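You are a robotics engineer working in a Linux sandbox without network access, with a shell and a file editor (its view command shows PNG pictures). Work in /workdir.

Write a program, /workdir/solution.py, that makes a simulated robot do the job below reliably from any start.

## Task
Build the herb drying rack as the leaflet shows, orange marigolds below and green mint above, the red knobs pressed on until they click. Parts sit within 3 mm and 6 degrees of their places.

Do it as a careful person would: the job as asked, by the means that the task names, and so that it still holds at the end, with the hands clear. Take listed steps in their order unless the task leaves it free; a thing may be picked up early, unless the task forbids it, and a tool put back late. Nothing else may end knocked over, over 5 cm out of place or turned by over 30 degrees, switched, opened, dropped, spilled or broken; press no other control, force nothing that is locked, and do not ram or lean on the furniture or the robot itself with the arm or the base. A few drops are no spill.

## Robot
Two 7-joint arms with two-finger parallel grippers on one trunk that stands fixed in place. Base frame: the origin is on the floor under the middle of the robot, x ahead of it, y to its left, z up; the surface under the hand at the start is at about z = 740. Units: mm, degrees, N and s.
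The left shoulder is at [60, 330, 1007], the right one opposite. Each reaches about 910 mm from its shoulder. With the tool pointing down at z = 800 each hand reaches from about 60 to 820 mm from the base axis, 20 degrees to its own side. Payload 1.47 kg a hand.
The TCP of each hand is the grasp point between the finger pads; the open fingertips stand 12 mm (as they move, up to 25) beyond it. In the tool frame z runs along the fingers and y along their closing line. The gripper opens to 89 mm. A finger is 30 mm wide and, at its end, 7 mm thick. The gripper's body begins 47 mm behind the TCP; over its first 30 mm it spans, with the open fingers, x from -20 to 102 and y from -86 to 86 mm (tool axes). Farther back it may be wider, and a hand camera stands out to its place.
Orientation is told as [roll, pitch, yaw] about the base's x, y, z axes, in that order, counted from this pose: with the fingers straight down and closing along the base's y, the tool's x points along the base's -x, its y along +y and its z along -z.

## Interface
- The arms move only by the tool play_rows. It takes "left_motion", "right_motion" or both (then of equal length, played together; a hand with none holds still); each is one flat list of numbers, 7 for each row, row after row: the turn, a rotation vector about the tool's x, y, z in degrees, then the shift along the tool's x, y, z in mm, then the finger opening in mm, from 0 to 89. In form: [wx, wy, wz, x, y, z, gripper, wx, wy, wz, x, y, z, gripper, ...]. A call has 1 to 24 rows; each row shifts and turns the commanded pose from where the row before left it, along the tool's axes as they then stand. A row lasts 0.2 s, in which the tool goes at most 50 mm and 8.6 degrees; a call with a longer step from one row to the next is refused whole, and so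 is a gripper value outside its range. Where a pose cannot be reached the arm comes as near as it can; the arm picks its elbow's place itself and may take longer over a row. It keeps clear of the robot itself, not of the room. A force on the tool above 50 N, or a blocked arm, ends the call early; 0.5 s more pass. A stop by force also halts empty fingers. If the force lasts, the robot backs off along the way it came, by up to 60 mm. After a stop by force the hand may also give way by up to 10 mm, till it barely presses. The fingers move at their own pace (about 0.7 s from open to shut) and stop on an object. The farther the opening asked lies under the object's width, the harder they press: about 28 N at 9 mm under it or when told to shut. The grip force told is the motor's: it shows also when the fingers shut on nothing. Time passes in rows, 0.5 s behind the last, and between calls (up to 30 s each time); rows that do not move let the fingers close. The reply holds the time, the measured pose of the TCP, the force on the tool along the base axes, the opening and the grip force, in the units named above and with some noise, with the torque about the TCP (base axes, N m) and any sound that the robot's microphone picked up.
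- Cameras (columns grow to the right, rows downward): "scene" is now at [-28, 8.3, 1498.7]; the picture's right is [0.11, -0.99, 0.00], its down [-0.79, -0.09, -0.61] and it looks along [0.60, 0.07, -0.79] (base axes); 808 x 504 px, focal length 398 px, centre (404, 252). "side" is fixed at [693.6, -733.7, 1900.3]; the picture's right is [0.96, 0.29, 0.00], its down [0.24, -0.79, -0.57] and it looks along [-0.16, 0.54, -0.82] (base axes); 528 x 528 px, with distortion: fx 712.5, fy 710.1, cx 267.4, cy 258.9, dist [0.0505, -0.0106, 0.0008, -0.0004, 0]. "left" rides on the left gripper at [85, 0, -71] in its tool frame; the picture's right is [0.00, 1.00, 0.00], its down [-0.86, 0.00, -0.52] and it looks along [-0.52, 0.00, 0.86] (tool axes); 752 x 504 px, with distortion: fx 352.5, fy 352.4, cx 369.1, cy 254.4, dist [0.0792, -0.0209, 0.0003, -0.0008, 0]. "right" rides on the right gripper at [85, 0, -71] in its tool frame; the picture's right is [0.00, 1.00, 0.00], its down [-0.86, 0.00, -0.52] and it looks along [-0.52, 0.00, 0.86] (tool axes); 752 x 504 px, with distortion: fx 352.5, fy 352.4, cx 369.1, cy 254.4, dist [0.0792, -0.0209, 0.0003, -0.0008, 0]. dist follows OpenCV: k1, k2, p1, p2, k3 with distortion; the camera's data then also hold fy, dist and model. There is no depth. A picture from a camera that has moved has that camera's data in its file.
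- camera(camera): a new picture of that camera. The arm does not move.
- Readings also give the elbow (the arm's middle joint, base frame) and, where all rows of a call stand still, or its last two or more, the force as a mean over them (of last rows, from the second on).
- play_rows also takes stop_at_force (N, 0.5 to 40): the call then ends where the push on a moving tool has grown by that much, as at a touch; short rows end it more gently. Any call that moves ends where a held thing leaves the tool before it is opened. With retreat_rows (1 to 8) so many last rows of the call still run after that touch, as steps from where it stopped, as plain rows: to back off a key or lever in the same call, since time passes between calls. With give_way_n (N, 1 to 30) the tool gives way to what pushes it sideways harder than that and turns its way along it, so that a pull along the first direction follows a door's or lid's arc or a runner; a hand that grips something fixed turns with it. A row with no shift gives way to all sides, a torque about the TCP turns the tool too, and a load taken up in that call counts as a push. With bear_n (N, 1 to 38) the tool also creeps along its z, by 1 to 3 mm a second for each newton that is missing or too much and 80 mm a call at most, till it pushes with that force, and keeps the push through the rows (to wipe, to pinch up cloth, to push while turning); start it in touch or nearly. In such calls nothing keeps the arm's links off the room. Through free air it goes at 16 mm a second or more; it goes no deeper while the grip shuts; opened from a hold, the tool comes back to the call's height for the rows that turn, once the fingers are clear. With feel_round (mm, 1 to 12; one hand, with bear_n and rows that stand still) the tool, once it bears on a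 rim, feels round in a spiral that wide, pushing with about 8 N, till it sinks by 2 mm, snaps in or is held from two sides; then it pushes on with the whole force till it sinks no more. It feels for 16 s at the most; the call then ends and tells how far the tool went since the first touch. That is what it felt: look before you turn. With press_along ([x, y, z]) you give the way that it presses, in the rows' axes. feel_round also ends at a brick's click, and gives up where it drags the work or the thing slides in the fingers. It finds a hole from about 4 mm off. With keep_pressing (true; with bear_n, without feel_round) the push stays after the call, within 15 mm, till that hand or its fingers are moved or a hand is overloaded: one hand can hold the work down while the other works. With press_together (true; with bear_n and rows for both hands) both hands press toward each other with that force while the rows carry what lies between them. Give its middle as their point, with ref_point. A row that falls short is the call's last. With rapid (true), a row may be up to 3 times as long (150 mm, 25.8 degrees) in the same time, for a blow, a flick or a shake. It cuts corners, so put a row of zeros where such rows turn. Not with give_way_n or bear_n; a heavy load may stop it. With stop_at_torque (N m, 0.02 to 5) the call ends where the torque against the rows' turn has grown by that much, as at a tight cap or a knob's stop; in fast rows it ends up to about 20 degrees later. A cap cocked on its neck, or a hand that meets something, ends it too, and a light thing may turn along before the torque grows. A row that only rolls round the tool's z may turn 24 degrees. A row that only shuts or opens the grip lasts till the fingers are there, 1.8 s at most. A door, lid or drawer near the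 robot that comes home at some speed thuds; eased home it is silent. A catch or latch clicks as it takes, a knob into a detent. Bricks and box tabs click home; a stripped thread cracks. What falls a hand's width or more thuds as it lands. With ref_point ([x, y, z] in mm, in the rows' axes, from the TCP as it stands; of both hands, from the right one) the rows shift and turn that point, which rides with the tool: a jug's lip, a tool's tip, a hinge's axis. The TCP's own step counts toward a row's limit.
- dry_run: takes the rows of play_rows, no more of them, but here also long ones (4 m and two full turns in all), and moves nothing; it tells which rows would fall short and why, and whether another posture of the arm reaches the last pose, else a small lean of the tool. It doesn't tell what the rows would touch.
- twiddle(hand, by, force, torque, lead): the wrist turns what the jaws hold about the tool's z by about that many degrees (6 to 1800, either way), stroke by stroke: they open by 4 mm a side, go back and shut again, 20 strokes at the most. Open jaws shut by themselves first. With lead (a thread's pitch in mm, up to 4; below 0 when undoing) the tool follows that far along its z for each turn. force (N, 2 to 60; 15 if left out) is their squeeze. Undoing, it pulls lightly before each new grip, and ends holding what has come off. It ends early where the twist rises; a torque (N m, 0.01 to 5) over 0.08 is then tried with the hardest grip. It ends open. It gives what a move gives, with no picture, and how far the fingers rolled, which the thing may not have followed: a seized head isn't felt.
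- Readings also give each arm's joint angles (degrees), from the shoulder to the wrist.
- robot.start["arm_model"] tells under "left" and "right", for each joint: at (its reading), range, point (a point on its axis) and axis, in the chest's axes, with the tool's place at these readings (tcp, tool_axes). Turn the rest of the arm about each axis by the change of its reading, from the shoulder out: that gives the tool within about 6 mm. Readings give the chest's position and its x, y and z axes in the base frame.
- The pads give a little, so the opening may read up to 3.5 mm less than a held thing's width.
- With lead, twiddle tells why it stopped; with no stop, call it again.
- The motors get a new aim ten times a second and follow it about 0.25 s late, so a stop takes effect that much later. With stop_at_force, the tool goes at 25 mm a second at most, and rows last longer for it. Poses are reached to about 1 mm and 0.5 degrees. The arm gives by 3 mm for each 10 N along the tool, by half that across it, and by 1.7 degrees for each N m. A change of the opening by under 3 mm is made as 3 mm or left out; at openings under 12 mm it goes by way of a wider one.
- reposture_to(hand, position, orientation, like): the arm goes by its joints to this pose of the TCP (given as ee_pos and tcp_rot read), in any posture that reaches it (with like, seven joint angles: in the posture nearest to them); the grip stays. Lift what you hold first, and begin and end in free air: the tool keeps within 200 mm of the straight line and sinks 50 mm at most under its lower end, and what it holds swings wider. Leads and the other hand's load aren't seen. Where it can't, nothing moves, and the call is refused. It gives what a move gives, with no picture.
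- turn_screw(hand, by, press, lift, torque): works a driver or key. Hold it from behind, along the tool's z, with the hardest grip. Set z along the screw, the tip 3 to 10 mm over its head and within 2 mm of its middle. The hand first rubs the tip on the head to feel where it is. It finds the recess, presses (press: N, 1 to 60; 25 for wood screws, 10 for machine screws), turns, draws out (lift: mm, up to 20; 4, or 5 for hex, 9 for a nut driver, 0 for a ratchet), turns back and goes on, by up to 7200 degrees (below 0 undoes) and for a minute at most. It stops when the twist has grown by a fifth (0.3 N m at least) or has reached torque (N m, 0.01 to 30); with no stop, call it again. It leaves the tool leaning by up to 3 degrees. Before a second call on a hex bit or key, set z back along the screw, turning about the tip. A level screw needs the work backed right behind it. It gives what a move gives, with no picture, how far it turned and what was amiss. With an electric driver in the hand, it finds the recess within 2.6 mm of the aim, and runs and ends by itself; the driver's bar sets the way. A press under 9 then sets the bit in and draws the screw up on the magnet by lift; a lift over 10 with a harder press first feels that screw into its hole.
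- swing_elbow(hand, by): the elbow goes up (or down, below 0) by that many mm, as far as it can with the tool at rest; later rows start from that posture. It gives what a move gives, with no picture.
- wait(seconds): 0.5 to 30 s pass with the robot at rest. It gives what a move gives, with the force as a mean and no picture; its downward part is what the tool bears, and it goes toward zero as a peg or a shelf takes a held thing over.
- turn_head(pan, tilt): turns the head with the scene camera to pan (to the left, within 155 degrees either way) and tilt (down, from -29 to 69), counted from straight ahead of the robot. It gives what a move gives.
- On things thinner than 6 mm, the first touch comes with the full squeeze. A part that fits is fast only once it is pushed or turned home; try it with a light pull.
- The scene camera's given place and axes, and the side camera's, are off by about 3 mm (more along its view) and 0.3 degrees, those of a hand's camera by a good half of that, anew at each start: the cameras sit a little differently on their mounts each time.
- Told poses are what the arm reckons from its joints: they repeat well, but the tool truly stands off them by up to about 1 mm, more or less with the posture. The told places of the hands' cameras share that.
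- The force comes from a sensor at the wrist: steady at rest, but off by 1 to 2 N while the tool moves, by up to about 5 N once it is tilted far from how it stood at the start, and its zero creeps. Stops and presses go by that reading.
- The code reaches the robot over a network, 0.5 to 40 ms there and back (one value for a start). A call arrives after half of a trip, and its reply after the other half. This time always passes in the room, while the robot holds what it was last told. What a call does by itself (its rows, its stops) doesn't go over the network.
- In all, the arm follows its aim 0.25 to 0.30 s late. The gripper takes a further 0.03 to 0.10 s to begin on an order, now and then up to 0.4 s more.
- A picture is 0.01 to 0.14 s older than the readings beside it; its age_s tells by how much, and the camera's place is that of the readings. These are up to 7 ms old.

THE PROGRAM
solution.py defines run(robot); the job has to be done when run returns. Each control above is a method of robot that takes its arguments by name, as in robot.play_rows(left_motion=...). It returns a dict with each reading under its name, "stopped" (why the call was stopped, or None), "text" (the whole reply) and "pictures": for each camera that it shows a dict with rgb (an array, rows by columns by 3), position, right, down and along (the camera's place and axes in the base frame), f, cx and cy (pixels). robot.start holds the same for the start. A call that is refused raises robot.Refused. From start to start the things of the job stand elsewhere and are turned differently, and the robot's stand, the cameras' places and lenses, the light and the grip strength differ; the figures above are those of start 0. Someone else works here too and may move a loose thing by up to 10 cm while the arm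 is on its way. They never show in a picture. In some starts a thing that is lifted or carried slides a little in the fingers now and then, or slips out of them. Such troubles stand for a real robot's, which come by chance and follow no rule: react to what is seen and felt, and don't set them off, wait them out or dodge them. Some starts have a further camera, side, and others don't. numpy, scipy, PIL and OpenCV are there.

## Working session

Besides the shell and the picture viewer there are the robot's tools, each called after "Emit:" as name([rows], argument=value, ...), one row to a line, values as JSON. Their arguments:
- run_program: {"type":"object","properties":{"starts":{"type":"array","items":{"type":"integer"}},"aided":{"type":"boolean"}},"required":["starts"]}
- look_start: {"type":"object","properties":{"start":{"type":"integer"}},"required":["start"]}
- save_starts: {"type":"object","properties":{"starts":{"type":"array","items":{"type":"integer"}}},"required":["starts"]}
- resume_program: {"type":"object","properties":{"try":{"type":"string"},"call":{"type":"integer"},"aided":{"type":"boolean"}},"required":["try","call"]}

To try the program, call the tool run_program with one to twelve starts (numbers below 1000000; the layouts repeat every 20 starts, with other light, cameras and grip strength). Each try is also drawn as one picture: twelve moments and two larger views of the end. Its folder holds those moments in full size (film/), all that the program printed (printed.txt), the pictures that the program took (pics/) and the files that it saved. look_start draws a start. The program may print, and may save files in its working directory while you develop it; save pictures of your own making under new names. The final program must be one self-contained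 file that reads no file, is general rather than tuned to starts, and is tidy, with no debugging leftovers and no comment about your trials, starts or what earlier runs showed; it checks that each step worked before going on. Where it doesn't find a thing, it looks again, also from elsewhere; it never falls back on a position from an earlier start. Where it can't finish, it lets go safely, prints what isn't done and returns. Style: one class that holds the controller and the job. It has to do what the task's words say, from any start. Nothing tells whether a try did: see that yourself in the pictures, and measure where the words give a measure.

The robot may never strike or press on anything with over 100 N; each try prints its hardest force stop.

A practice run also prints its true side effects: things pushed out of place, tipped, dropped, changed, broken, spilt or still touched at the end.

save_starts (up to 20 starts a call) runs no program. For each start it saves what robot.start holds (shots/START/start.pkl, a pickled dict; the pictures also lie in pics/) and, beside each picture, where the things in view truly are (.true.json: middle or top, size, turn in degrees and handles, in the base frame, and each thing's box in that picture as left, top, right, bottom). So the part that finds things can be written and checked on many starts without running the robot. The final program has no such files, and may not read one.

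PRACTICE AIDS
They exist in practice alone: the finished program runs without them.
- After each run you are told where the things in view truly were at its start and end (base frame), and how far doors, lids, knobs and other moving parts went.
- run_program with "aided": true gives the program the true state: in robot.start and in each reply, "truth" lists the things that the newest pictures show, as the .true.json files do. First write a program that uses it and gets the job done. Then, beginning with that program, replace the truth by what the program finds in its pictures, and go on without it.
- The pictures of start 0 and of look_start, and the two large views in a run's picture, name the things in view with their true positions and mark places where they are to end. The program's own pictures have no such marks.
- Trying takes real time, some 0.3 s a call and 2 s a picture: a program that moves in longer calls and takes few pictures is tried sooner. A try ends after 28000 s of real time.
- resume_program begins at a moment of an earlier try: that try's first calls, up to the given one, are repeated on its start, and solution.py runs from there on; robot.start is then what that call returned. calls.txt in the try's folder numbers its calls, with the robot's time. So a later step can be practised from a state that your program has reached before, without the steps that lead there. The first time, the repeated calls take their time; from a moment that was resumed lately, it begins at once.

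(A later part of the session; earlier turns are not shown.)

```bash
_S=SimpleNamespace(truth=[],n=0,t0=_time.time(),fits=[],log=[],me=None)
def _p(*a): print(f"[{_S.me.readings['time_s'] if _S.me else 0:.0f}s r{_time.time()-_S.t0:.0f} p{_S.n}]",*a)
def _d(P): return None if P is None else f"{P[:3,3]} sl{slant(P[:3,2]):.1f} yaw{heading(P[:3,0]):.1f}"
def _true(kind,P):
    c=apply(P,UP*height(kind)/2); L=[t for t in _S.truth if _KIND.get(t['name'])==kind]
    if not L: return None
    return min(L,key=lambda t:norm(np.array(t['centre'])-c))
def _err(kind,P):
    t=_true(kind,P)
    return '' if t is None else f"ERR{apply(P,UP*height(kind)/2)-t['centre']} tt{t['tilt']}"+(f" dyaw{wrap(heading(P[:3,0])-t['yaw'],180):.1f}" if kind not in ROUND else '')
class _Robot:
    def __init__(s,r): s.r=r; s.start=r.start; s.Refused=r.Refused
    def __getattr__(s,n):
        def f(**kw):
            r=getattr(s.r,n)(**kw)
            if n=='camera': _S.n+=1; _S.truth=r.get('truth',[]); _S.pic=(kw['camera'],r)
            if n=='dry_run' and 'fall short' in r['text']: _p('dry',r['text'][:300])
            if n=='play_rows':
                h='left' if 'left_motion' in kw else 'right'
                if r['stopped'] or r.get('heard') or 'bear_n' in kw: _p('  play',h,{k:v for k,v in kw.items() if 'motion' not in k and k!='press_along'},r[h+'_ee_pos'],'F',r[h+'_ft_force'],'w',r[h+'_grip_width'],r['stopped'],r.get('heard'))
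            return r
        return f
_fit=fit_edges
def fit_edges(view,pieces,others,*a,**k):
    m,s=_fit(view,pieces,others,*a,**k); _S.fits.append(round(float(s),2)); return m,s
def _wrap(name,before=None,after=None):
    f=getattr(RackBuilder,name)
    def g(self,*a,**k):
        _S.me=self
        if before: before(self,*a,**k)
        _S.fits=[]; r=f(self,*a,**k)
        if after: after(self,r,*a,**k)
        return r
    setattr(RackBuilder,name,g)
def _look(s,r,hand):
    c,rep=_S.pic; pic={k:v for k,v in rep['pictures'][c].items() if k!='rgb'}
    _S.log.append(dict(n=_S.n,hand=hand,pic=pic,tool=s.tool(hand),width=s.readings[hand+'_grip_width'],truth=_S.truth,things=[(t.kind,t.pose,t.seat is not None,bool(s.load and s.load.part is t)) for t in s.things]))
_wrap('look',after=_look)
def _sb(s): _S.miss=s.missing()
def _sa(s,r):
    for t in _S.miss:
        if t.pose is not None: _p('found',t.kind,_d(t.pose),_err(t.kind,t.pose))
    if s.missing(): _p('missing',[t.kind for t in s.missing()],_S.fits)
_wrap('search',_sb,_sa)
_wrap('lose',lambda s,t:_p('LOSE',t.kind,_d(t.pose)))
_wrap('look_at',after=lambda s,r,spot:_p('look_at',spot,s.busy,s.aims[s.busy][:3,3]))
_wrap('measure',after=lambda s,r,t,v:(not r or norm(t.pose[:2,3]-s.aims[s.busy][:2,3])<30) and _p('  measure',t.kind,r,_S.fits,_d(t.pose),_err(t.kind,t.pose)))
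_wrap('plan',after=lambda s,r,part,goals,seating:_p('PLAN',part.kind,part.pose[:3,3],'seat' if seating else 'relay',r and f"{r.hand} cost {r.cost:.1f} to {r.end[:3,3]} twist {twist(r.hand,r.pick):.0f}>{twist(r.hand,r.put):.0f} lean {slant(-r.pick[:3,2]):.0f}>{slant(-r.put[:3,2]):.0f} w{r.width}"))
_wrap('sight_load',after=lambda s,r,v:_p('  load',r,_S.fits,'grip',s.load.grip[:3,3],f'axis{np.degrees(s.load.grip[:2,2])}',_err(s.load.part.kind,s.load.part.pose)))
def _rack(s,r,v,seat):
    e=''
    if r is not None and _S.truth:
        below={'short':'base','marigold':'base','long':'marigold','mint':'marigold','knob':'mint'}[seat.kind]; lv=0 if below=='base' else STEPS[below][0]
        e=_err(below,raised(r@inverse(seat.offset),lv))
    _p('  rack',_S.fits,_d(r),e)
_wrap('sight_rack',after=_rack)
_wrap('push_on',after=lambda s,r,seat,tool,feel:_p('  push_on',r,'left',round(s.tool(s.busy)[2,3]-tool[2,3],1),'xy',s.tool(s.busy)[:2,3]-tool[:2,3]))
_wrap('confirm',after=lambda s,r,h,part,seat:_p('SEATED',part.kind,_S.fits,part.fast,_err(part.kind,part.pose)))
_wrap('put_rack')
def run(robot):
    try: RackBuilder(_Robot(robot)).run()
    finally: _pickle.dump(_S.log,open('log.pkl','wb'))
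E
sed -i "/^_wrap('put_rack')/d" dev/tail.py
cat > build.sh <<'E'
#!/bin/sh
cd /workdir; cat src/a_geom.py src/b_vision.py src/c_plan.py src/d_job.py > solution.py
[ "$1" = clean ] || cat dev/tail.py >> solution.py
python3 -c "import time;t=time.time();import solution;print('import',time.time()-t)"
E
chmod +x build.sh; ./build.sh
cat > dev/t_plan.py <<'E'
import sys,time,json,glob,pickle; sys.path[:0]=['.','dev']
from solution import *
import solution as S
class Fake:
    class Refused(Exception): pass
for i in map(int,sys.argv[1:]):
    r=Fake(); r.start=pickle.load(open(f'shots/{i}/start.pkl','rb')); b=RackBuilder(r)
    T={}
    for f in glob.glob(f'shots/{i}/pics/*.true.json'):
        for t in json.load(open(f))['things']:
            if t['name'] in S._KIND: T[(S._KIND[t['name']],*t['centre'][:2])]=t
    b.search()
    for th in b.things:
        k=next((k for k in T if k[0]==th.kind),None)
        if k:
            t=T.pop(k); th.pose=pose((*k[1:],TABLE))@spins(t['yaw']+90*(th.kind=='leaflet'))@pose((-96*(th.kind=='leaflet'),0,0))
    b.area=Delaunay([t.pose[:2,3] for t in b.known() if t.kind!='leaflet'])
    b.reaches=lambda *a:True; b.find=lambda w:None
    def pick(part,plan): b.cur=part; b.busy=plan.hand; b.aims[plan.hand]=plan.put
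    def insert(seat,end): b.cur.seat=seat; b.put_rack(b.base.pose)
    def set_down(p): b.cur.pose=p
    b.pick,b.insert,b.set_down=pick,insert,set_down; b.present_twist=lambda h:twist(h,b.aims[h])
    print('=====',i)
    for n in range(30):
        if not b.open_seats(): break
        try: b.advance(b.open_seats()[0].kind)
        except LookupError as e: print('FAIL',e); break
E
python3 dev/t_plan.py 6 | grep -v -e found -e missing
```

```text
import 0.987288236618042
===== 6
[0s r7 p0] PLAN short [453. 310. 740.] seat left cost 0.1 to [562. 228. 762.] twist 67>71 lean 0>0 w21
[0s r8 p0] PLAN short [429. -56. 740.] seat left cost 0.0 to [562.  52. 762.] twist 69>74 lean 0>0 w21
[0s r9 p0] PLAN short [497. 139. 740.] seat left cost 0.2 to [678. 228. 762.] twist 113>114 lean 0>0 w21
[0s r10 p0] PLAN short [560. -67. 740.] seat left cost 0.7 to [678.  52. 762.] twist 110>114 lean 0>0 w21
[0s r10 p0] PLAN marigold [826. 460. 740.] seat None
[0s r11 p0] PLAN marigold [826. 460. 740.] relay left cost 9.5 to [460. 330. 740.] twist 86>162 lean 0>0 w10
[0s r12 p0] PLAN marigold [460. 330. 740.] seat left cost 0.2 to [620. 140. 812.] twist 150>199 lean 0>0 w14
[0s r12 p0] PLAN long [628. 405. 740.] seat left cost 0.0 to [678. 228. 828.] twist 200>204 lean 0>0 w21
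[0s r12 p0] PLAN long [504. 465. 740.] seat left cost 0.0 to [562. 228. 828.] twist 207>206 lean 0>0 w21
[0s r13 p0] PLAN long [ 530. -208.  740.] seat right cost 0.1 to [562.  52. 828.] twist 304>293 lean 0>0 w21
[0s r14 p0] PLAN long [ 391. -102.  740.] seat left cost 1.3 to [678.  52. 828.] twist 205>204 lean 0>0 w21
[0s r14 p0] PLAN mint [ 699. -167.  740.] seat right cost 3.9 to [620. 140. 898.] twist 165>132 lean 30>30 w14
[0s r19 p0] PLAN knob [466.  76. 740.] seat left cost 0.7 to [562. 228. 914.] twist 168>161 lean 0>0 w24
[0s r22 p0] PLAN knob [ 420. -155.  740.] seat left cost 0.6 to [562.  52. 914.] twist 167>164 lean 0>0 w24
[0s r25 p0] PLAN knob [622. 328. 740.] seat left cost 0.9 to [678. 228. 914.] twist 165>159 lean 0>0 w24
[0s r27 p0] PLAN knob [681. -17. 740.] seat right cost 3.6 to [678.  52. 914.] twist 211>178 lean 15>15 w24
```

```bash
cd /workdir && ls && cat build.sh && wc -l src/*.py dev/*.py && cat src/a_geom.py
```

```text
build.sh
dev
pics
runs
shots
solution.py
src
start0
summ.py
#!/bin/sh
cd /workdir; cat src/a_geom.py src/b_vision.py src/c_plan.py src/d_job.py > solution.py
[ "$1" = clean ] || cat dev/tail.py >> solution.py
python3 -c "import time;t=time.time();import solution;print('import',time.time()-t)"
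  279 src/a_geom.py
  269 src/b_vision.py
  127 src/c_plan.py
  496 src/d_job.py
   43 dev/base.py
   27 dev/base2.py
   36 dev/camu.py
   12 dev/mont.py
   36 dev/t_col.py
   34 dev/t_det.py
   49 dev/t_fit0.py
   13 dev/t_leaf.py
   27 dev/t_plan.py
   67 dev/tail.py
  107 dev/test006.py
 1622 total
"""Builds the herb drying rack: short posts, marigold screen, long posts, mint screen, knobs.

Lengths are in mm, angles in degrees, forces in N. A pose is a 4 x 4 matrix.
A part's own frame has its origin in the middle of its foot, with z up.
The parts are found and measured with the hand cameras, by matching models of them to the pictures.
"""
from itertools import product
from types import SimpleNamespace

import cv2
import numpy as np
from scipy.optimize import linear_sum_assignment
from scipy.spatial import Delaunay
from scipy.spatial.transform import Rotation

UP = np.array([0.0, 0.0, 1.0])
TABLE = 740.0
UNKNOWN, BLUE, PALE, BROWN, DARK, RED, ORANGE, GREEN, WHITE = range(9)

# ---------------------------------------------------------------- poses


def rotation(vectors):
    return Rotation.from_rotvec(np.asarray(vectors, float), degrees=True).as_matrix()


def rotation_vector(turn):
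    return Rotation.from_matrix(turn).as_rotvec(degrees=True)


def pose(position=(0, 0, 0), turn=np.eye(3)):
    """One pose, or a stack of them if the arguments are stacks."""
    position = np.asarray(position, float)
    matrix = np.tile(np.eye(4), np.broadcast_shapes(position.shape[:-1], turn.shape[:-2]) + (1, 1))
    matrix[..., :3, 3], matrix[..., :3, :3] = position, turn
    return matrix


def spins(angles):
    """Poses that are turned about z by these angles."""
    return pose(turn=rotation(np.multiply.outer(angles, UP)))


def raised(matrix, height):
    return pose(UP * height) @ matrix


def inverse(matrix):
    return np.linalg.inv(matrix)


def apply(matrix, points):
    return np.asarray(points, float) @ matrix[:3, :3].T + matrix[:3, 3]


def norm(vectors):
    return np.linalg.norm(vectors, axis=-1)


def unit(vectors):
    return vectors / np.maximum(norm(vectors), 1e-9)[..., None]


def heading(vectors):
    return np.degrees(np.arctan2(vectors[..., 1], vectors[..., 0]))


def slant(vectors):
    """The angle of unit vectors from straight up."""
    return np.degrees(np.arccos(np.clip(vectors[..., 2], -1, 1)))


def wrap(angle, period=360.0):
    return (angle + period / 2) % period - period / 2


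def grid(*axes):
    return np.array(list(product(*axes)), float)


def ring(radius, height, count):
    angles = np.arange(count) * 2 * np.pi / count
    return np.c_[radius * np.cos(angles), radius * np.sin(angles), np.full(count, height)]

# ---------------------------------------------------------------- shapes
# A shape is a list of solids. Each solid knows the colours that it may show and points on its skin.


def block(x, y, z, colours=(), spacing=8.0):
    """A box between the limits x, y and z."""
    low, high = np.sort(np.array([x, y, z], float)).T
    points = grid(*(np.linspace(a, b, int((b - a) / spacing) + 2) for a, b in zip(low, high)))
    skin = points[((points == low) | (points == high)).any(axis=1)]
    return SimpleNamespace(profile=None, low=low, high=high, colours=colours, skin=skin)


def turned(profile, colours=(), x=0.0, y=0.0, bore=0.0):
    """A solid of revolution from its (radius, height) profile; bore is the radius of a hole in its top."""
    profile, centre = np.array(profile, float), np.array([x, y, 0.0])
    skin = np.vstack([ring(radius, z, max(10, int(radius * 0.7))) for a, b in zip(profile, profile[1:])
                      for radius, z in np.linspace(a, b, int(norm(b - a) / 8) + 2)])
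    return SimpleNamespace(profile=profile, centre=centre, bore=bore, colours=colours, skin=skin + centre)


def post(body, height, colours):
    return [turned([(10.5, 0), (10.5, body), (5, body), (5, height - 1.8), (3.2, height)], colours)]


def screen(herb):
    wood = (PALE, BROWN, DARK, WHITE)
    return ([block((-88, 88), (-58, 58), (0, 4), (herb, BROWN)), block((-7, 7), (-53, 53), (0, 26), wood)]
            + [turned([(12, 0), (12, 16)], wood, x, y, bore=6.0) for x, y in CORNERS]
            + [block((-88, 88), (y - 5, y + 5), (0, 15.5), wood) for y in (-58, 58)]
            + [block((x - 5, x + 5), (-58, 58), (0, 15.5), wood) for x in (-88, 88)])


def fingers(opening):
    """The fingers in the tool's frame; they swing forward as they shut."""
    tip, gap = np.sqrt(55 ** 2 - (opening / 2 - 9) ** 2) - 30, opening / 2
    return [block((-15.5, 15.5), (side * gap, side * (gap + thickness)), (tip - back, tip - front), spacing=5.0)
            for side in (-1, 1) for thickness, front, back in ((7.5, 0, 12), (15, 12, 62))]


def gripper(opening):
    """Fingers, knuckles, body, camera and wrist in the tool's frame."""
    span = 58 + opening / 3
    return fingers(opening) + [
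        block((-15, 15), (-opening / 2 - 30, opening / 2 + 30), (-47, -25)),
        block((-15, 15), (-span, span), (-85, -42)),
        block((-24, 24), (-54, 54), (-62, -47)), block((-37, 37), (-54, 54), (-155, -62)),
        block((-57, -37), (-30, 30), (-123, -85)),
        block((76, 100), (-18, 18), (-82, -67)), block((76, 111), (-18, 18), (-104, -82)),
        block((37, 90), (-10, 10), (-135, -95)),
        turned([(40, -190), (40, -155)]), turned([(50, -290), (50, -190)])]


CORNERS = np.array([(88.0, 58.0), (-88.0, 58.0), (-88.0, -58.0), (88.0, -58.0)])
ROUND = ("short", "long", "knob")
SHAPES = {
    "leaflet": [block((6 * step, 192 - 6 * step), (-210, 210), (16.6 * step, 16.6 * step + 16.6), range(9), 30.0)
                for step in range(16)],
    "base": [block((-106, 106), (-76, 76), (0, 22), (BROWN,))]
    + [turned([(5, 22), (5, 35.2), (3.2, 37)], (PALE, WHITE), x, y) for x, y in CORNERS],
    "marigold": screen(ORANGE),
    "mint": screen(GREEN),
    "knob": [turned([(10, 0), (10, 13), (12, 15), (12, 23), (6, 28)], (RED, DARK))],
    "short": post(50, 81, (DARK, BROWN)),
    "long": post(70, 98, (PALE, WHITE, BROWN)),
}


def skin(shape):
    return np.vstack([solid.skin for solid in shape])


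def height(kind):
    return skin(SHAPES[kind])[:, 2].max()


def equivalents(kind, place):
    """The poses in which a part looks just the same; a round part that leans or lies gets a level y axis."""
    if kind not in ROUND:
        return place @ spins(np.array([0, 180]))
    if abs(place[2, 2]) > 0.985:
        return place @ spins(np.arange(0, 360, 15))
    return place @ spins(heading(place[2, :3]) + np.array([0, 180]))


def turned_like(kind, place, model):
    """Of the equivalent poses, the one that is turned most like the model."""
    return max(equivalents(kind, place), key=lambda other: np.trace(other[:3, :3].T @ model[:3, :3]))


def body(shape, place):
    """A shape at a pose."""
    return SimpleNamespace(shape=shape, pose=place)


def hidden(thing, points, eye, margin=-0.15):
    """Which points does the thing, grown by the margin, hide from the eye?"""
    points, eye = apply(inverse(thing.pose), points), apply(inverse(thing.pose), eye)
    ray = np.where(np.abs(eye - points) < 1e-6, 1e-6, eye - points)
    covered = np.zeros(len(points), bool)
    for solid in thing.shape:
        if solid.profile is None:
            a, b = (solid.low - margin - points) / ray, (solid.high + margin - points) / ray
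            covered |= np.maximum(np.minimum(a, b).max(1), 0) < np.minimum(np.maximum(a, b).min(1), 1)
            continue
        start = points - solid.centre
        for (r0, z0), (r1, z1) in zip(solid.profile, solid.profile[1:]):
            if z1 == z0:
                continue
            a, b = (z0 - margin - start[:, 2]) / ray[:, 2], (z1 + margin - start[:, 2]) / ray[:, 2]
            enter, leave = np.maximum(np.minimum(a, b), 0), np.minimum(np.maximum(a, b), 1)
            slope = (r1 - r0) / (z1 - z0)
            radius, growth = r0 + margin + slope * (start[:, 2] - z0), slope * ray[:, 2]
            qa = (ray[:, :2] ** 2).sum(1) - growth ** 2
            qb = (ray[:, :2] * start[:, :2]).sum(1) - radius * growth
            qc = (start[:, :2] ** 2).sum(1) - radius ** 2
            nearest = np.clip(-qb / np.maximum(qa, 1e-9), enter, leave)
            inside = np.min([qa * t * t + 2 * qb * t + qc for t in (enter, nearest, leave)], axis=0) < 0
            covered |= inside & (enter < leave)
    return covered


def clearance(things, points, enough=25.0):
    """The least distance of the points from the things, as far as it is under enough."""
    least = enough
    for thing in things:
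        local, extent = apply(inverse(thing.pose), points), skin(thing.shape)
        local = local[((local > extent.min(0) - least) & (local < extent.max(0) + least)).all(axis=1)]
        for solid in thing.shape if len(local) else ():
            if solid.profile is None:
                gaps = [np.maximum(solid.low - local, local - solid.high)]
            else:
                radial, z = norm((local - solid.centre)[:, :2]), local[:, 2]
                gaps = [np.c_[radial - max(r0, r1), np.maximum(z0 - z, z - z1)]
                        for (r0, z0), (r1, z1) in zip(solid.profile, solid.profile[1:]) if z1 > z0]
            least = min(least, *((norm(np.maximum(gap, 0)) + np.minimum(gap.max(1), 0)).min() for gap in gaps))
    return least


def support(things, points):
    """The height of the table, the base or a screen's floor under each point."""
    level = np.full(len(points), TABLE)
    for thing in things:
        floor = thing.shape[0]
        if floor.profile is None:
            local = apply(inverse(thing.pose), points)
            over = (np.abs(local[:, :2]) < floor.high[:2]).all(axis=1)
            level[over] = np.maximum(level[over], thing.pose[2, 3] + floor.high[2])
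    return level


def outline(thing, eye, spacing=2.0):
    """Points and tangents along the edges of a thing that face the eye."""
    eye = apply(inverse(thing.pose), eye)
    points, tangents = [], []

    def line(a, b, step):
        count = max(1, int(norm(b - a) / step))
        points.append(a + np.outer((np.arange(count) + 0.5) / count, b - a))
        tangents.append(np.tile(unit(b - a), (count, 1)))

    def circle(centre, radius, faces=None):
        radial = ring(1.0, 0.0, max(12, int(3 * np.pi * radius / spacing)))
        rim, keep = centre + radius * radial, np.ones(len(radial), bool)
        if faces is not None:
            below, above = (((eye - rim) * (radial * out + UP * up)).sum(1) > 0 for out, up in faces)
            keep = below != above
        points.append(rim[keep])
        tangents.append(np.cross(UP, radial)[keep])

    for solid in thing.shape:
        if solid.profile is None:
            (x0, y0, _), (x1, y1, z1) = solid.low, solid.high
            top = np.array([(x0, y0, z1), (x1, y0, z1), (x1, y1, z1), (x0, y1, z1)])
            for a, b in zip(top, np.roll(top, 1, 0)):
                line(a, b, spacing * 3)
            continue
        profile, local = solid.profile, eye - solid.centre
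        closed = np.vstack([(0, profile[0, 1]), profile, (0, profile[-1, 1])])
        faces = np.diff(closed, axis=0)[:, ::-1] * (1, -1)
        for (radius, z), below, above in zip(profile, faces, faces[1:]):
            if below[0] * above[1] > below[1] * above[0]:
                whole = solid.bore and z == profile[-1, 1]
                circle(solid.centre + UP * z, radius, None if whole else (below, above))
        if solid.bore:
            circle(solid.centre + UP * profile[-1, 1], solid.bore)
        for (r0, z0), (r1, z1) in zip(profile, profile[1:]):
            if z1 - z0 < 3:
                continue
            cosine = (r0 + (r1 - r0) / (z1 - z0) * (local[2] - z0)) / max(norm(local[:2]), 1e-6)
            for side in (-1, 1) if abs(cosine) < 1 else ():
                angle = np.arctan2(local[1], local[0]) + side * np.arccos(cosine)
                radial = np.array([np.cos(angle), np.sin(angle), 0])
                line(solid.centre + radial * r0 + UP * z0, solid.centre + radial * r1 + UP * z1, spacing)
    return apply(thing.pose, np.vstack(points)), np.vstack(tangents) @ thing.pose[:3, :3].T
```

```bash
cd /workdir && cat src/b_vision.py
```

```text
# ---------------------------------------------------------------- pictures


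def classify(rgb):
    """Each pixel's colour, judged against the table's blue so that the light and the camera's cast drop out."""
    logs = np.log(rgb + 6)
    blueness = np.where((logs[..., 2] - logs[..., 1] > -0.08) & (rgb[..., 1] > 40), logs[..., 2] - logs[..., 0], -9)
    table = blueness >= np.percentile(blueness, 95) - 0.13
    red, green, blue = np.moveaxis(logs - np.median(logs[table], axis=0), 2, 0)
    warmth = red - blue
    blush = red - green - 0.52 * warmth
    rules = [((warmth < 0.17) & (np.abs(blush) < 0.12), BLUE), (blush < -0.17, GREEN),
             ((blush > 0.23) & (warmth > 0.8), RED), ((green < -0.65) & (warmth > 0.58) & (blush > 0.03), DARK),
             (warmth > 1.2, ORANGE), (green < -0.6, UNKNOWN), (warmth > 0.87, BROWN), (warmth > 0.53, PALE),
             ((warmth > 0.28) & (green > 0.1), WHITE)]
    colours = np.select(*zip(*rules), UNKNOWN).astype(np.uint8)
    colours[[0, -1]], colours[:, [0, -1]] = UNKNOWN, UNKNOWN
    return colours


def make_view(picture, tool, opening):
    rgb = cv2.GaussianBlur(picture["rgb"].astype(np.float32), (0, 0), 0.7)
    return SimpleNamespace(
        rgb=rgb, colours=classify(rgb), fingers=body(fingers(opening), tool), eye=np.array(picture["position"]),
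        axes=np.array([picture["right"], picture["down"], picture["along"]]),
        focal=np.array([picture["f"], picture.get("fy", picture["f"])]),
        centre=np.array([picture["cx"], picture["cy"]]), lens=picture.get("dist", [0.0] * 5))


def project(view, points):
    """The pixels of points; those outside the field of view land outside the picture."""
    local = (points - view.eye) @ view.axes.T
    x, y = np.moveaxis(local[..., :2] / np.maximum(local[..., 2:], 1.0), -1, 0)
    k1, k2, p1, p2, k3 = view.lens
    x, y = np.clip(x, -9, 9), np.clip(y, -9, 9)
    r2 = np.minimum(x * x + y * y, 2.5)
    scale = 1 + r2 * (k1 + r2 * (k2 + r2 * k3))
    return np.stack([x * scale + 2 * p1 * x * y + p2 * (r2 + 2 * x * x),
                     y * scale + 2 * p2 * x * y + p1 * (r2 + 2 * y * y)], axis=-1) * view.focal + view.centre


def colours_at(view, points):
    pixels = np.clip(np.rint(project(view, points)).astype(int), 0, np.array(view.colours.shape[::-1]) - 1)
    return view.colours[pixels[..., 1], pixels[..., 0]]


def without(view, things):
    """The view with all pixels that the fingers or these things account for set to UNKNOWN."""
    colours = view.colours.copy()
    for thing in [view.fingers, *things]:
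        masks = {}
        for solid in thing.shape:
            points = apply(thing.pose, solid.skin)
            points = points[(points - view.eye) @ view.axes[2] > 20]
            if len(points):
                hull = cv2.convexHull(np.rint(project(view, points)).astype(np.int32))
                mask = masks.setdefault(solid.colours or range(9), np.zeros_like(colours))
                cv2.fillConvexPoly(mask, hull, 1)
                cv2.polylines(mask, [hull], True, 1, 9)
        for own, mask in masks.items():
            colours[mask > 0] *= ~np.isin(colours[mask > 0], own)
    return SimpleNamespace(**{**vars(view), "colours": colours})

# ---------------------------------------------------------------- finding things by their colours
# A pattern lists points of a thing, with what each colour that is seen there says for or against the thing.


def showing(colour, *alike):
    votes = np.full(9, -0.5)
    votes[[UNKNOWN, WHITE, BLUE]] = 0, 0, -1
    votes[list(alike)], votes[colour] = 0.3, 1
    return votes


def pattern(colour, *groups):
    """From the telling colour and groups of (points, votes, weight)."""
    return SimpleNamespace(
        colour=colour, points=np.vstack([points for points, _, _ in groups]), counted=None,
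        votes=np.vstack([np.tile(votes * weight / len(points), (len(points), 1)) for points, votes, weight in groups]))


def border(x, y, z):
    along = np.linspace(-1, 1, 9)
    return np.vstack([grid(along * x, (-y, y), (z,)), grid((-x, x), along[1::2] * y, (z,))])


def round_pattern(kind, colour, *alike):
    """The colour must fill the part and end around it; which outer points count depends on the angle of view."""
    radii, heights = SHAPES[kind][0].profile.T
    levels = np.linspace(2.5, heights[-1] - 2.5, 7 if kind != "knob" else 4)
    inner = np.vstack([ring(np.interp(z, heights, radii) - 2.5, z, 4) for z in levels])
    outer = np.vstack([ring(np.interp(z, heights, radii) + 4, z, 4) for z in levels]
                      + [ring(radii[0], -4, 4), ring(0, heights[-1] + 4, 1)])
    found = pattern(colour, (inner, showing(colour, *alike), 1.0), (outer, -np.eye(9)[colour], 1.5))
    part, sights = body(SHAPES[kind], pose()), rotation(np.outer(np.arange(0, 181, 10), (0, 1, 0))) @ UP * 1e4
    free = [~(hidden(part, outer, sight, 2.5) | hidden(part, outer, -sight, 2.5)) for sight in sights]
    found.counted = np.hstack([np.ones((len(free), len(inner))), free])
    return found


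def screen_pattern(herb, *alike):
    frame = np.vstack([border(85, 55, 14), border(91, 61, 14), border(91, 61, 3), grid((-4, 4), (-40, 0, 40), (24,)),
                       *(ring(10, 13, 4) + (x, y, 0) for x, y in CORNERS)])
    return pattern(herb, (frame, showing(PALE, BROWN, WHITE), 0.7),
                   (grid((-65, -45, -25, 25, 45, 65), (-35, -12, 12, 35), (8,)), showing(herb, *alike), 0.4))


def leaflet_points(*insets):
    """Points along the lower edges of the leaflet's front, that far inside them."""
    sheet = np.vstack([grid(np.linspace(-190, 190, 7), insets),
                       *(grid((inset - 210, 210 - inset), (20, 35, 50, 65)) for inset in insets)])
    return np.c_[sheet[:, 1] * 0.342, sheet[:, 0], sheet[:, 1] * 0.94]


PATTERNS = {
    "leaflet": pattern(WHITE, (leaflet_points(5, 16), showing(WHITE, PALE), 0.6),
                       (leaflet_points(-6, -20), np.eye(9)[BLUE] - np.eye(9)[WHITE], 0.6)),
    "base": pattern(BROWN, (np.vstack([border(102, 72, 22), border(60, 35, 22)]), showing(BROWN, PALE, DARK), 0.7),
                    (np.c_[CORNERS, np.full(4, 32)], showing(PALE, WHITE), 0.15),
                    (border(114, 84, 22), np.eye(9)[BLUE], 0.25)),
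    "marigold": screen_pattern(ORANGE, BROWN),
    "mint": screen_pattern(GREEN),
    "knob": round_pattern("knob", RED, DARK),
    "short": round_pattern("short", DARK, BROWN),
    "long": round_pattern("long", PALE, WHITE),
}


def agreement(views, kind, poses):
    """How well each pose fits, summed over the views: near 1 where the thing is seen, near -1 where it is not."""
    model, total = PATTERNS[kind], np.zeros(len(poses))
    for view in views:
        turns, places, counted = poses[:, :3, :3], poses[:, :3, 3], 1.0
        if kind in ROUND:
            axis = turns[:, :, 2]
            sight = unit(view.eye - places - axis * model.points[:, 2].mean())
            side = unit(np.cross(axis, sight) + 1e-6)
            turns = np.stack([np.cross(side, axis), side, axis], axis=2)
            counted = model.counted[np.rint(np.degrees(np.arccos((axis * sight).sum(1) * 0.9999)) / 10).astype(int)]
        seen = colours_at(view, model.points @ turns.transpose(0, 2, 1) + places[:, None])
        total += (model.votes[np.arange(len(model.points)), seen] * counted).sum(1)
    return total


def nudges(frame, steps):
    """Small motions, each a turn and a shift along the axes of the frame."""
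    return frame @ pose(steps[..., 3:], rotation(steps[..., :3])) @ inverse(frame)


def polish(views, kind, start, frame, spread):
    """The best-agreeing pose near the start, and its agreement; spread is the doubt about the six nudges."""
    random = np.random.default_rng(0)
    mean, width = np.zeros(6), np.ones(6)
    for _ in range(6):
        steps = mean + width * random.standard_normal((300, 6))
        scores = agreement(views, kind, nudges(frame, steps * spread) @ start) - 0.01 * (steps ** 2).sum(1)
        best = steps[np.argsort(-scores)[:20]]
        mean, width = best.mean(0), 0.7 * best.std(0) + 0.2 * width
    found = nudges(frame, mean * spread) @ start
    return found, agreement(views, kind, found[None])[0]


def attitudes(kind):
    """The ways a thing may rest, as (poses about its middle, height of that middle, how likely it is)."""
    if kind not in ROUND:
        angles = np.arange(-24, 25, 3) if kind == "leaflet" else np.arange(0, 180, 6)
        return [(spins(angles) @ pose(UP * -15), 15.0, 1.0)]
    middle = {"knob": 14.0, "short": 25.0, "long": 35.0}[kind]
    about = pose(UP * -middle)
    lying = spins(np.arange(0, 360, 15)) @ pose(turn=rotation((0, 86 if kind == "knob" else 90, 0))) @ about
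    ways = [(about[None], middle, 1.0), (lying, 11.0, 0.85)]
    return ways + [(pose(turn=rotation((180, 0, 0)))[None] @ about, middle, 0.8)] * (kind == "knob")


def doubt(kind, place, shift, free=False):
    """The frame and the spread of the nudges for a thing at rest; one that rests flat can only slide and swivel."""
    frame = pose(apply(place, UP * height(kind) * 0.4 * (kind in ROUND)))
    turn, lean = shift * (2.0 if kind in ROUND else 0.25 if kind == "leaflet" else 0.5), slant(place[:3, 2])
    if free or abs(wrap(lean, 90)) > 4.5:
        return frame, np.array([turn, turn, turn, shift, shift, 0.7 * shift])
    return frame, np.array([0.05, 0.05, 0.05 if kind in ROUND and abs(lean - 90) > 45 else turn, shift, shift, 0.05])


def candidates(views, kind, things, level=None):
    """The likeliest poses of a thing, best first, as (agreement, pose).

    It stands upright at the level if one is given, else it rests in any way on the table or the things."""
    step, window = (3.0, 3) if kind in ROUND else (11.0, 17) if kind == "leaflet" else (7.0, 9)
    xs, ys = np.arange(120, 1050, step), np.arange(-700, 800, step)
    spots = np.stack([*np.meshgrid(xs, ys), np.zeros((len(ys), len(xs)))], axis=-1).reshape(-1, 3)
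    spots[:, 2] = TABLE

    def showing_at(points, colour):
        return sum(colours_at(view, points) == colour for view in views).reshape(len(ys), -1).astype(np.float32)

    blue = cv2.findNonZero(cv2.erode(showing_at(spots, BLUE), np.ones((7, 7))))
    if blue is None:
        return []
    table = cv2.fillConvexPoly(np.zeros((len(ys), len(xs)), np.uint8), cv2.convexHull(blue), 1)
    table = table if kind in ROUND else cv2.dilate(table, np.ones((25, 25)))
    spots[:, 2] = level or support(things, spots)
    found = []
    for turns, middle, likelihood in attitudes(kind)[:1 if level else None]:
        middles = spots + UP * middle
        seeds = np.flatnonzero(cv2.blur(showing_at(middles, PATTERNS[kind].colour), (window, window)) * table > 0.2)
        if not len(seeds):
            continue
        poses = pose(middles[seeds])[:, None] @ turns
        scores = np.array([agreement(views, kind, poses[:, turn]) for turn in range(len(turns))]).T
        poses, scores = poses[np.arange(len(seeds)), scores.argmax(1)], scores.max(1)
        for _ in range(4):
            best = scores.argmax()
            if scores[best] < 0.2:
                break
            place, score = polish(views, kind, poses[best], *doubt(kind, poses[best], step))
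            found.append((score * likelihood, place))
            if not level:
                place, score = polish(views, kind, place, *doubt(kind, place, 9, free=True))
                found.append((score * 0.72, place))
            scores[norm(middles[seeds] - middles[seeds[best]]) < 6 * step] = -np.inf
    return sorted(found, key=lambda entry: -entry[0])

# ---------------------------------------------------------------- measuring things by their edges


def nearest_edges(view, points, tangents, reach):
    """For each point of an outline: the nearest strong edge across it, the direction to it and a weight."""
    pixels = project(view, points)
    along = unit(project(view, points + 0.1 * tangents) - pixels)
    across = along[:, ::-1] * (1, -1)
    offsets = np.arange(-reach - 1, reach + 1.01, 0.5)
    lines = pixels[:, None] + offsets[:, None] * across[:, None]
    profile = sum(cv2.remap(view.rgb, (lines + k * along[:, None]).astype(np.float32), None, cv2.INTER_LINEAR,
                            borderMode=cv2.BORDER_REPLICATE) for k in (-1, 0, 1)) / 3
    slope = norm(profile[:, 2:] - profile[:, :-2])
    before, here, after, offsets = slope[:, :-2], slope[:, 1:-1], slope[:, 2:], offsets[2:-2]
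    peaks = here * (here >= np.maximum(before, after)) * np.exp(-(offsets / reach) ** 2)
    best = np.arange(len(points)), peaks.argmax(1)
    offset = offsets[best[1]] + 0.25 * (before - after)[best] / np.minimum((before - 2 * here + after)[best], -1e-6)
    return pixels + across * offset[:, None], across, np.minimum(here[best] / 15, 1) * (peaks[best] > 3)


def fit_edges(view, pieces, others, frame, spread, reaches=(6, 3, 2), focus=None):
    """The motion that lays the pieces' edges on those in the view, and the share of them that then match.

    Edges near the focus point count most."""
    steps, share = np.zeros(6), 0.0
    for reach in reaches:
        motion = nudges(frame, steps * spread)
        moved = [body(piece.shape, motion @ piece.pose) for piece in pieces]
        points, tangents = map(np.vstack, zip(*(outline(piece, view.eye) for piece in moved)))
        pixels = project(view, points)
        seen = ((pixels > 4) & (pixels < np.array(view.colours.shape[::-1]) - 5)).all(axis=1)
        for thing, margin in [(piece, -0.15) for piece in moved] + [(other, 1.0) for other in [view.fingers, *others]]:
            seen[seen] = ~hidden(thing, points[seen], view.eye, margin)
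        if seen.sum() < 12:
            return np.eye(4), 0.0
        edges, across, weights = nearest_edges(view, points[seen], tangents[seen], reach)
        points = apply(inverse(motion), points[seen])
        care = np.ones(len(points)) if focus is None else 0.15 + np.exp(-(norm(points - focus) / 35) ** 2)
        for _ in range(4):
            trials = nudges(frame, (steps + np.vstack([np.zeros(6), 0.01 * np.eye(6)])) * spread)
            misses = np.array([((project(view, apply(trial, points)) - edges) * across).sum(1) for trial in trials])
            slopes, misses = (misses[1:] - misses[0]) / 0.01, misses[0]
            trust = care * weights / (1 + (4 * misses / reach) ** 2) * 100 / max(care.sum(), 25)
            steps = steps - np.linalg.solve(slopes * trust @ slopes.T + np.eye(6), slopes * trust @ misses + steps)
        share = np.average((np.abs(misses) < 1.2) & (weights > 0), weights=care)
    return nudges(frame, steps * spread), share
```

```bash
cd /workdir && cat src/c_plan.py dev/tail.py
```

```text
# ---------------------------------------------------------------- arms and grasps

SHOULDERS = {"left": np.array([60.0, 330.0, 1007.0]), "right": np.array([60.0, -330.0, 1007.0])}
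DOWN = np.diag([-1.0, 1.0, -1.0])
OVER_POSTS = TABLE + 120
PLAY = 26.0


def upright_tool(position, yaw):
    return pose(position) @ spins(yaw) @ pose(turn=DOWN)


def wrist(hand, tools):
    """From the shoulder to the point of the tool's axis that lies level with the wrist."""
    return tools[..., :3, 3] - 247 * tools[..., :3, 2] - SHOULDERS[hand]


def twist(hand, tools):
    """The tool's turn against the arm; the last joint's stops lie at 0 and 360."""
    return (heading(tools[..., :3, 1]) - 90 - heading(wrist(hand, tools))) % 360


def strain(hand, tools):
    """How awkward tool poses are for an arm; infinite where it cannot reach them."""
    reach, axis = wrist(hand, tools), tools[..., :3, 2]
    stretch = np.hypot((reach * axis).sum(-1), norm(np.cross(reach, axis)) - 76)
    wrung, lean = np.abs(twist(hand, tools) - 180), slant(-axis)
    cost = np.maximum(stretch - 590, 0) / 30 + np.maximum(260 - stretch, 0) / 40 + np.maximum(wrung - 125, 0) / 25
    return np.where((stretch > 641) | (stretch < 170) | (wrung > 160) | (lean > 62), np.inf, cost + lean / 18)


def crowding(things, tool, opening):
    """How tight it is for the gripper to come down to a pose; infinite where it would touch something."""
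    points = apply(tool, skin(gripper(opening)))
    if points[:, 2].min() < TABLE + 0.5:
        return np.inf
    near = [thing for thing in things if norm(thing.pose[:2, 3] - tool[:2, 3]) < 450]
    gap = clearance(near, np.vstack([points + UP * lift for lift in (0, 30, 70, 130)]), 18.0)
    return np.inf if gap < 1 else (18 - gap) / 12 + max(7 - gap, 0)


def handles(kind):
    """The ways to hold a part, as (tool pose in the part's frame, width between the fingers, extra cost)."""
    if kind in ROUND:
        level, width = {"short": (39, 21), "long": (58, 21), "knob": (19.5, 24)}[kind]
        spots = [((0, 0, level), 0, width, 0)]
    else:
        spots = [((0, 0, 21), 90, 14, 0), ((88, 0, 12), 90, 10, 6), ((88, 0, 12), -90, 10, 6)]
        spots += [((x, 58, 12), yaw, 10, 6) for x in (-35, 35) for yaw in (0, 180)]
    tilts = range(-180, 180, 15) if kind in ROUND else range(-30, 31, 15)
    return [(upright_tool(point, yaw) @ pose(turn=rotation((0, tilt, 0))) @ pose(UP * -13), width, cost)
            for point, yaw, width, cost in spots for tilt in tilts]


def off_floor(tools, floor):
    """The tool poses, each raised as far as its shut fingers need to stay over the floor."""
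    lowest = (tools[:, None, 2] * np.c_[grid((-15.5, 15.5), (-20, 20), (25,)), np.ones(4)]).sum(-1).min(1)
    return pose(np.outer(np.maximum(floor + 2 - lowest, 0), UP)) @ tools


def choices(hand, tools, costs, things, opening, count=2):
    """The few best of some tool poses, as (cost, index)."""
    found = []
    for index in np.argsort(costs):
        if costs[index] >= (found[count - 1][0] if len(found) >= count else np.inf):
            break
        found = sorted(found + [(costs[index] + crowding(things, tools[index], opening), index)])
    return [entry for entry in found[:count] if np.isfinite(entry[0])]


def transfers(part, goals, things, twists, seating):
    """The best ways to bring a part to one of the goals, which are (pose, cost); twists are the arms' present ones."""
    starts = equivalents(part.kind, part.pose)
    ends = [(end, cost) for goal, cost in goals for end in equivalents(part.kind, goal)]
    ends, end_costs = map(np.array, zip(*ends))
    floor = support(things, part.pose[None, :3, 3])[0] if part.kind in ROUND else part.pose[2, 3] + 4
    options, plans = [], []
    for hand, (handle, width, cost) in product(SHOULDERS, handles(part.kind)):
        picks = off_floor(starts @ handle, floor)
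        costs = cost + strain(hand, picks) + np.abs(twist(hand, picks) - twists[hand]) / 400
        if np.isfinite(costs.min()) and not (seating and (cost or slant(-handle[:3, 2]) > 31)):
            options.append((costs.min(), hand, picks, costs, width))
    for least, hand, picks, costs, width in sorted(options, key=lambda option: option[0]):
        if len(plans) >= 8 and least > plans[7].cost:
            break
        for cost, index in choices(hand, picks, costs, things, width + PLAY):
            held = inverse(picks[index]) @ starts[index]
            puts = ends @ inverse(held)
            hovers = raised(puts, 45 if part.kind in ROUND else 70)
            put_costs = (end_costs + np.maximum(strain(hand, puts), strain(hand, hovers))
                         + np.abs(twist(hand, puts) - twist(hand, picks[index])) / 400)
            plans += [SimpleNamespace(cost=cost + more, hand=hand, width=width, start=starts[index], pick=picks[index],
                                      end=ends[other], put=puts[other])
                      for more, other in choices(hand, puts, put_costs, things, width + PLAY)]
        plans.sort(key=lambda plan: plan.cost)
    return plans[:8]


def line(start, end, step, swivel=0.0):
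    """Poses along the straight way to the end; of the turn, swivel degrees go about the upright."""
    rest = rotation_vector(start[:3, :3].T @ rotation(UP * -swivel) @ end[:3, :3])
    count = int(max(norm(end[:3, 3] - start[:3, 3]) / step, (abs(swivel) + norm(rest)) / 8)) + 1
    shares = np.arange(1, count + 1)[:, None] / count
    turns = rotation(shares * UP * swivel) @ start[:3, :3] @ rotation(shares * rest)
    return pose(start[:3, 3] + shares * (end[:3, 3] - start[:3, 3]), turns)


def rows(start, poses, opening):
    """The flat list of rows that leads through the poses."""
    steps = inverse(np.concatenate([start[None], poses[:-1]])) @ poses
    return np.c_[rotation_vector(steps[:, :3, :3]), steps[:, :3, 3], np.full(len(steps), opening)].ravel().tolist()


def swivel_between(hand, start, start_twist, end):
    """The turn about the upright that leads from start to end without passing the last joint's stops."""
    return twist(hand, end) - start_twist + heading(wrist(hand, end)) - heading(wrist(hand, start))


def flight(start, end, swivel, points, things):
    """The lowest two poses over start and end between which the points, fixed to the tool, pass over everything."""
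    for level in np.arange(OVER_POSTS, OVER_POSTS + 260, 15):
        first, last = (raised(tool, max(level - apply(tool, points)[:, 2].min(), 0)) for tool in (start, end))
        swept = np.vstack([apply(tool, points) for tool in line(first, last, 20, swivel)])
        if swept[:, 2].min() > OVER_POSTS - 8 and clearance(things, swept, 16.0) >= 16:
            break
    return first, last



# ================================================================ development hooks
import time as _time, pickle as _pickle
np.set_printoptions(precision=1, suppress=True, linewidth=200)
_KIND={'drying rack base':'base','marigold screen':'marigold','mint screen':'mint','short post':'short','long post':'long','post knob':'knob','leaflet':'leaflet'}
_S=SimpleNamespace(truth=[],n=0,t0=_time.time(),fits=[],log=[],me=None)
def _p(*a): print(f"[{_S.me.readings['time_s'] if _S.me else 0:.0f}s r{_time.time()-_S.t0:.0f} p{_S.n}]",*a)
def _d(P): return None if P is None else f"{P[:3,3]} sl{slant(P[:3,2]):.1f} yaw{heading(P[:3,0]):.1f}"
def _true(kind,P):
    c=apply(P,UP*height(kind)/2); L=[t for t in _S.truth if _KIND.get(t['name'])==kind]
    if not L: return None
    return min(L,key=lambda t:norm(np.array(t['centre'])-c))
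def _err(kind,P):
    t=_true(kind,P)
    return '' if t is None else f"ERR{apply(P,UP*height(kind)/2)-t['centre']} tt{t['tilt']}"+(f" dyaw{wrap(heading(P[:3,0])-t['yaw'],180):.1f}" if kind not in ROUND else '')
class _Robot:
    def __init__(s,r): s.r=r; s.start=r.start; s.Refused=r.Refused
    def __getattr__(s,n):
        def f(**kw):
            r=getattr(s.r,n)(**kw)
            if n=='camera': _S.n+=1; _S.truth=r.get('truth',[]); _S.pic=(kw['camera'],r)
            if n=='dry_run' and 'fall short' in r['text']: _p('dry',r['text'][:300])
            if n=='play_rows':
                h='left' if 'left_motion' in kw else 'right'
                if r['stopped'] or r.get('heard') or 'bear_n' in kw: _p('  play',h,{k:v for k,v in kw.items() if 'motion' not in k and k!='press_along'},r[h+'_ee_pos'],'F',r[h+'_ft_force'],'w',r[h+'_grip_width'],r['stopped'],r.get('heard'))
            return r
        return f
_fit=fit_edges
def fit_edges(view,pieces,others,*a,**k):
    m,s=_fit(view,pieces,others,*a,**k); _S.fits.append(round(float(s),2)); return m,s
def _wrap(name,before=None,after=None):
    f=getattr(RackBuilder,name)
    def g(self,*a,**k):
        _S.me=self
        if before: before(self,*a,**k)
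        _S.fits=[]; r=f(self,*a,**k)
        if after: after(self,r,*a,**k)
        return r
    setattr(RackBuilder,name,g)
def _look(s,r,hand):
    c,rep=_S.pic; pic={k:v for k,v in rep['pictures'][c].items() if k!='rgb'}
    _S.log.append(dict(n=_S.n,hand=hand,pic=pic,tool=s.tool(hand),width=s.readings[hand+'_grip_width'],truth=_S.truth,things=[(t.kind,t.pose,t.seat is not None,bool(s.load and s.load.part is t)) for t in s.things]))
_wrap('look',after=_look)
def _sb(s): _S.miss=s.missing()
def _sa(s,r):
    for t in _S.miss:
        if t.pose is not None: _p('found',t.kind,_d(t.pose),_err(t.kind,t.pose))
    if s.missing(): _p('missing',[t.kind for t in s.missing()],_S.fits)
_wrap('search',_sb,_sa)
_wrap('lose',lambda s,t:_p('LOSE',t.kind,_d(t.pose)))
_wrap('look_at',after=lambda s,r,spot:_p('look_at',spot,s.busy,s.aims[s.busy][:3,3]))
_wrap('measure',after=lambda s,r,t,v:(not r or norm(t.pose[:2,3]-s.aims[s.busy][:2,3])<30) and _p('  measure',t.kind,r,_S.fits,_d(t.pose),_err(t.kind,t.pose)))
_wrap('plan',after=lambda s,r,part,goals,seating:_p('PLAN',part.kind,part.pose[:3,3],'seat' if seating else 'relay',r and f"{r.hand} cost {r.cost:.1f} to {r.end[:3,3]} twist {twist(r.hand,r.pick):.0f}>{twist(r.hand,r.put):.0f} lean {slant(-r.pick[:3,2]):.0f}>{slant(-r.put[:3,2]):.0f} w{r.width}"))
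_wrap('sight_load',after=lambda s,r,v:_p('  load',r,_S.fits,'grip',s.load.grip[:3,3],f'axis{np.degrees(s.load.grip[:2,2])}',_err(s.load.part.kind,s.load.part.pose)))
def _rack(s,r,v,seat):
    e=''
    if r is not None and _S.truth:
        below={'short':'base','marigold':'base','long':'marigold','mint':'marigold','knob':'mint'}[seat.kind]; lv=0 if below=='base' else STEPS[below][0]
        e=_err(below,raised(r@inverse(seat.offset),lv))
    _p('  rack',_S.fits,_d(r),e)
_wrap('sight_rack',after=_rack)
_wrap('push_on',after=lambda s,r,seat,tool,feel:_p('  push_on',r,'left',round(s.tool(s.busy)[2,3]-tool[2,3],1),'xy',s.tool(s.busy)[:2,3]-tool[:2,3]))
_wrap('confirm',after=lambda s,r,h,part,seat:_p('SEATED',part.kind,_S.fits,part.fast,_err(part.kind,part.pose)))
def run(robot):
    try: RackBuilder(_Robot(robot)).run()
    finally: _pickle.dump(_S.log,open('log.pkl','wb'))
```

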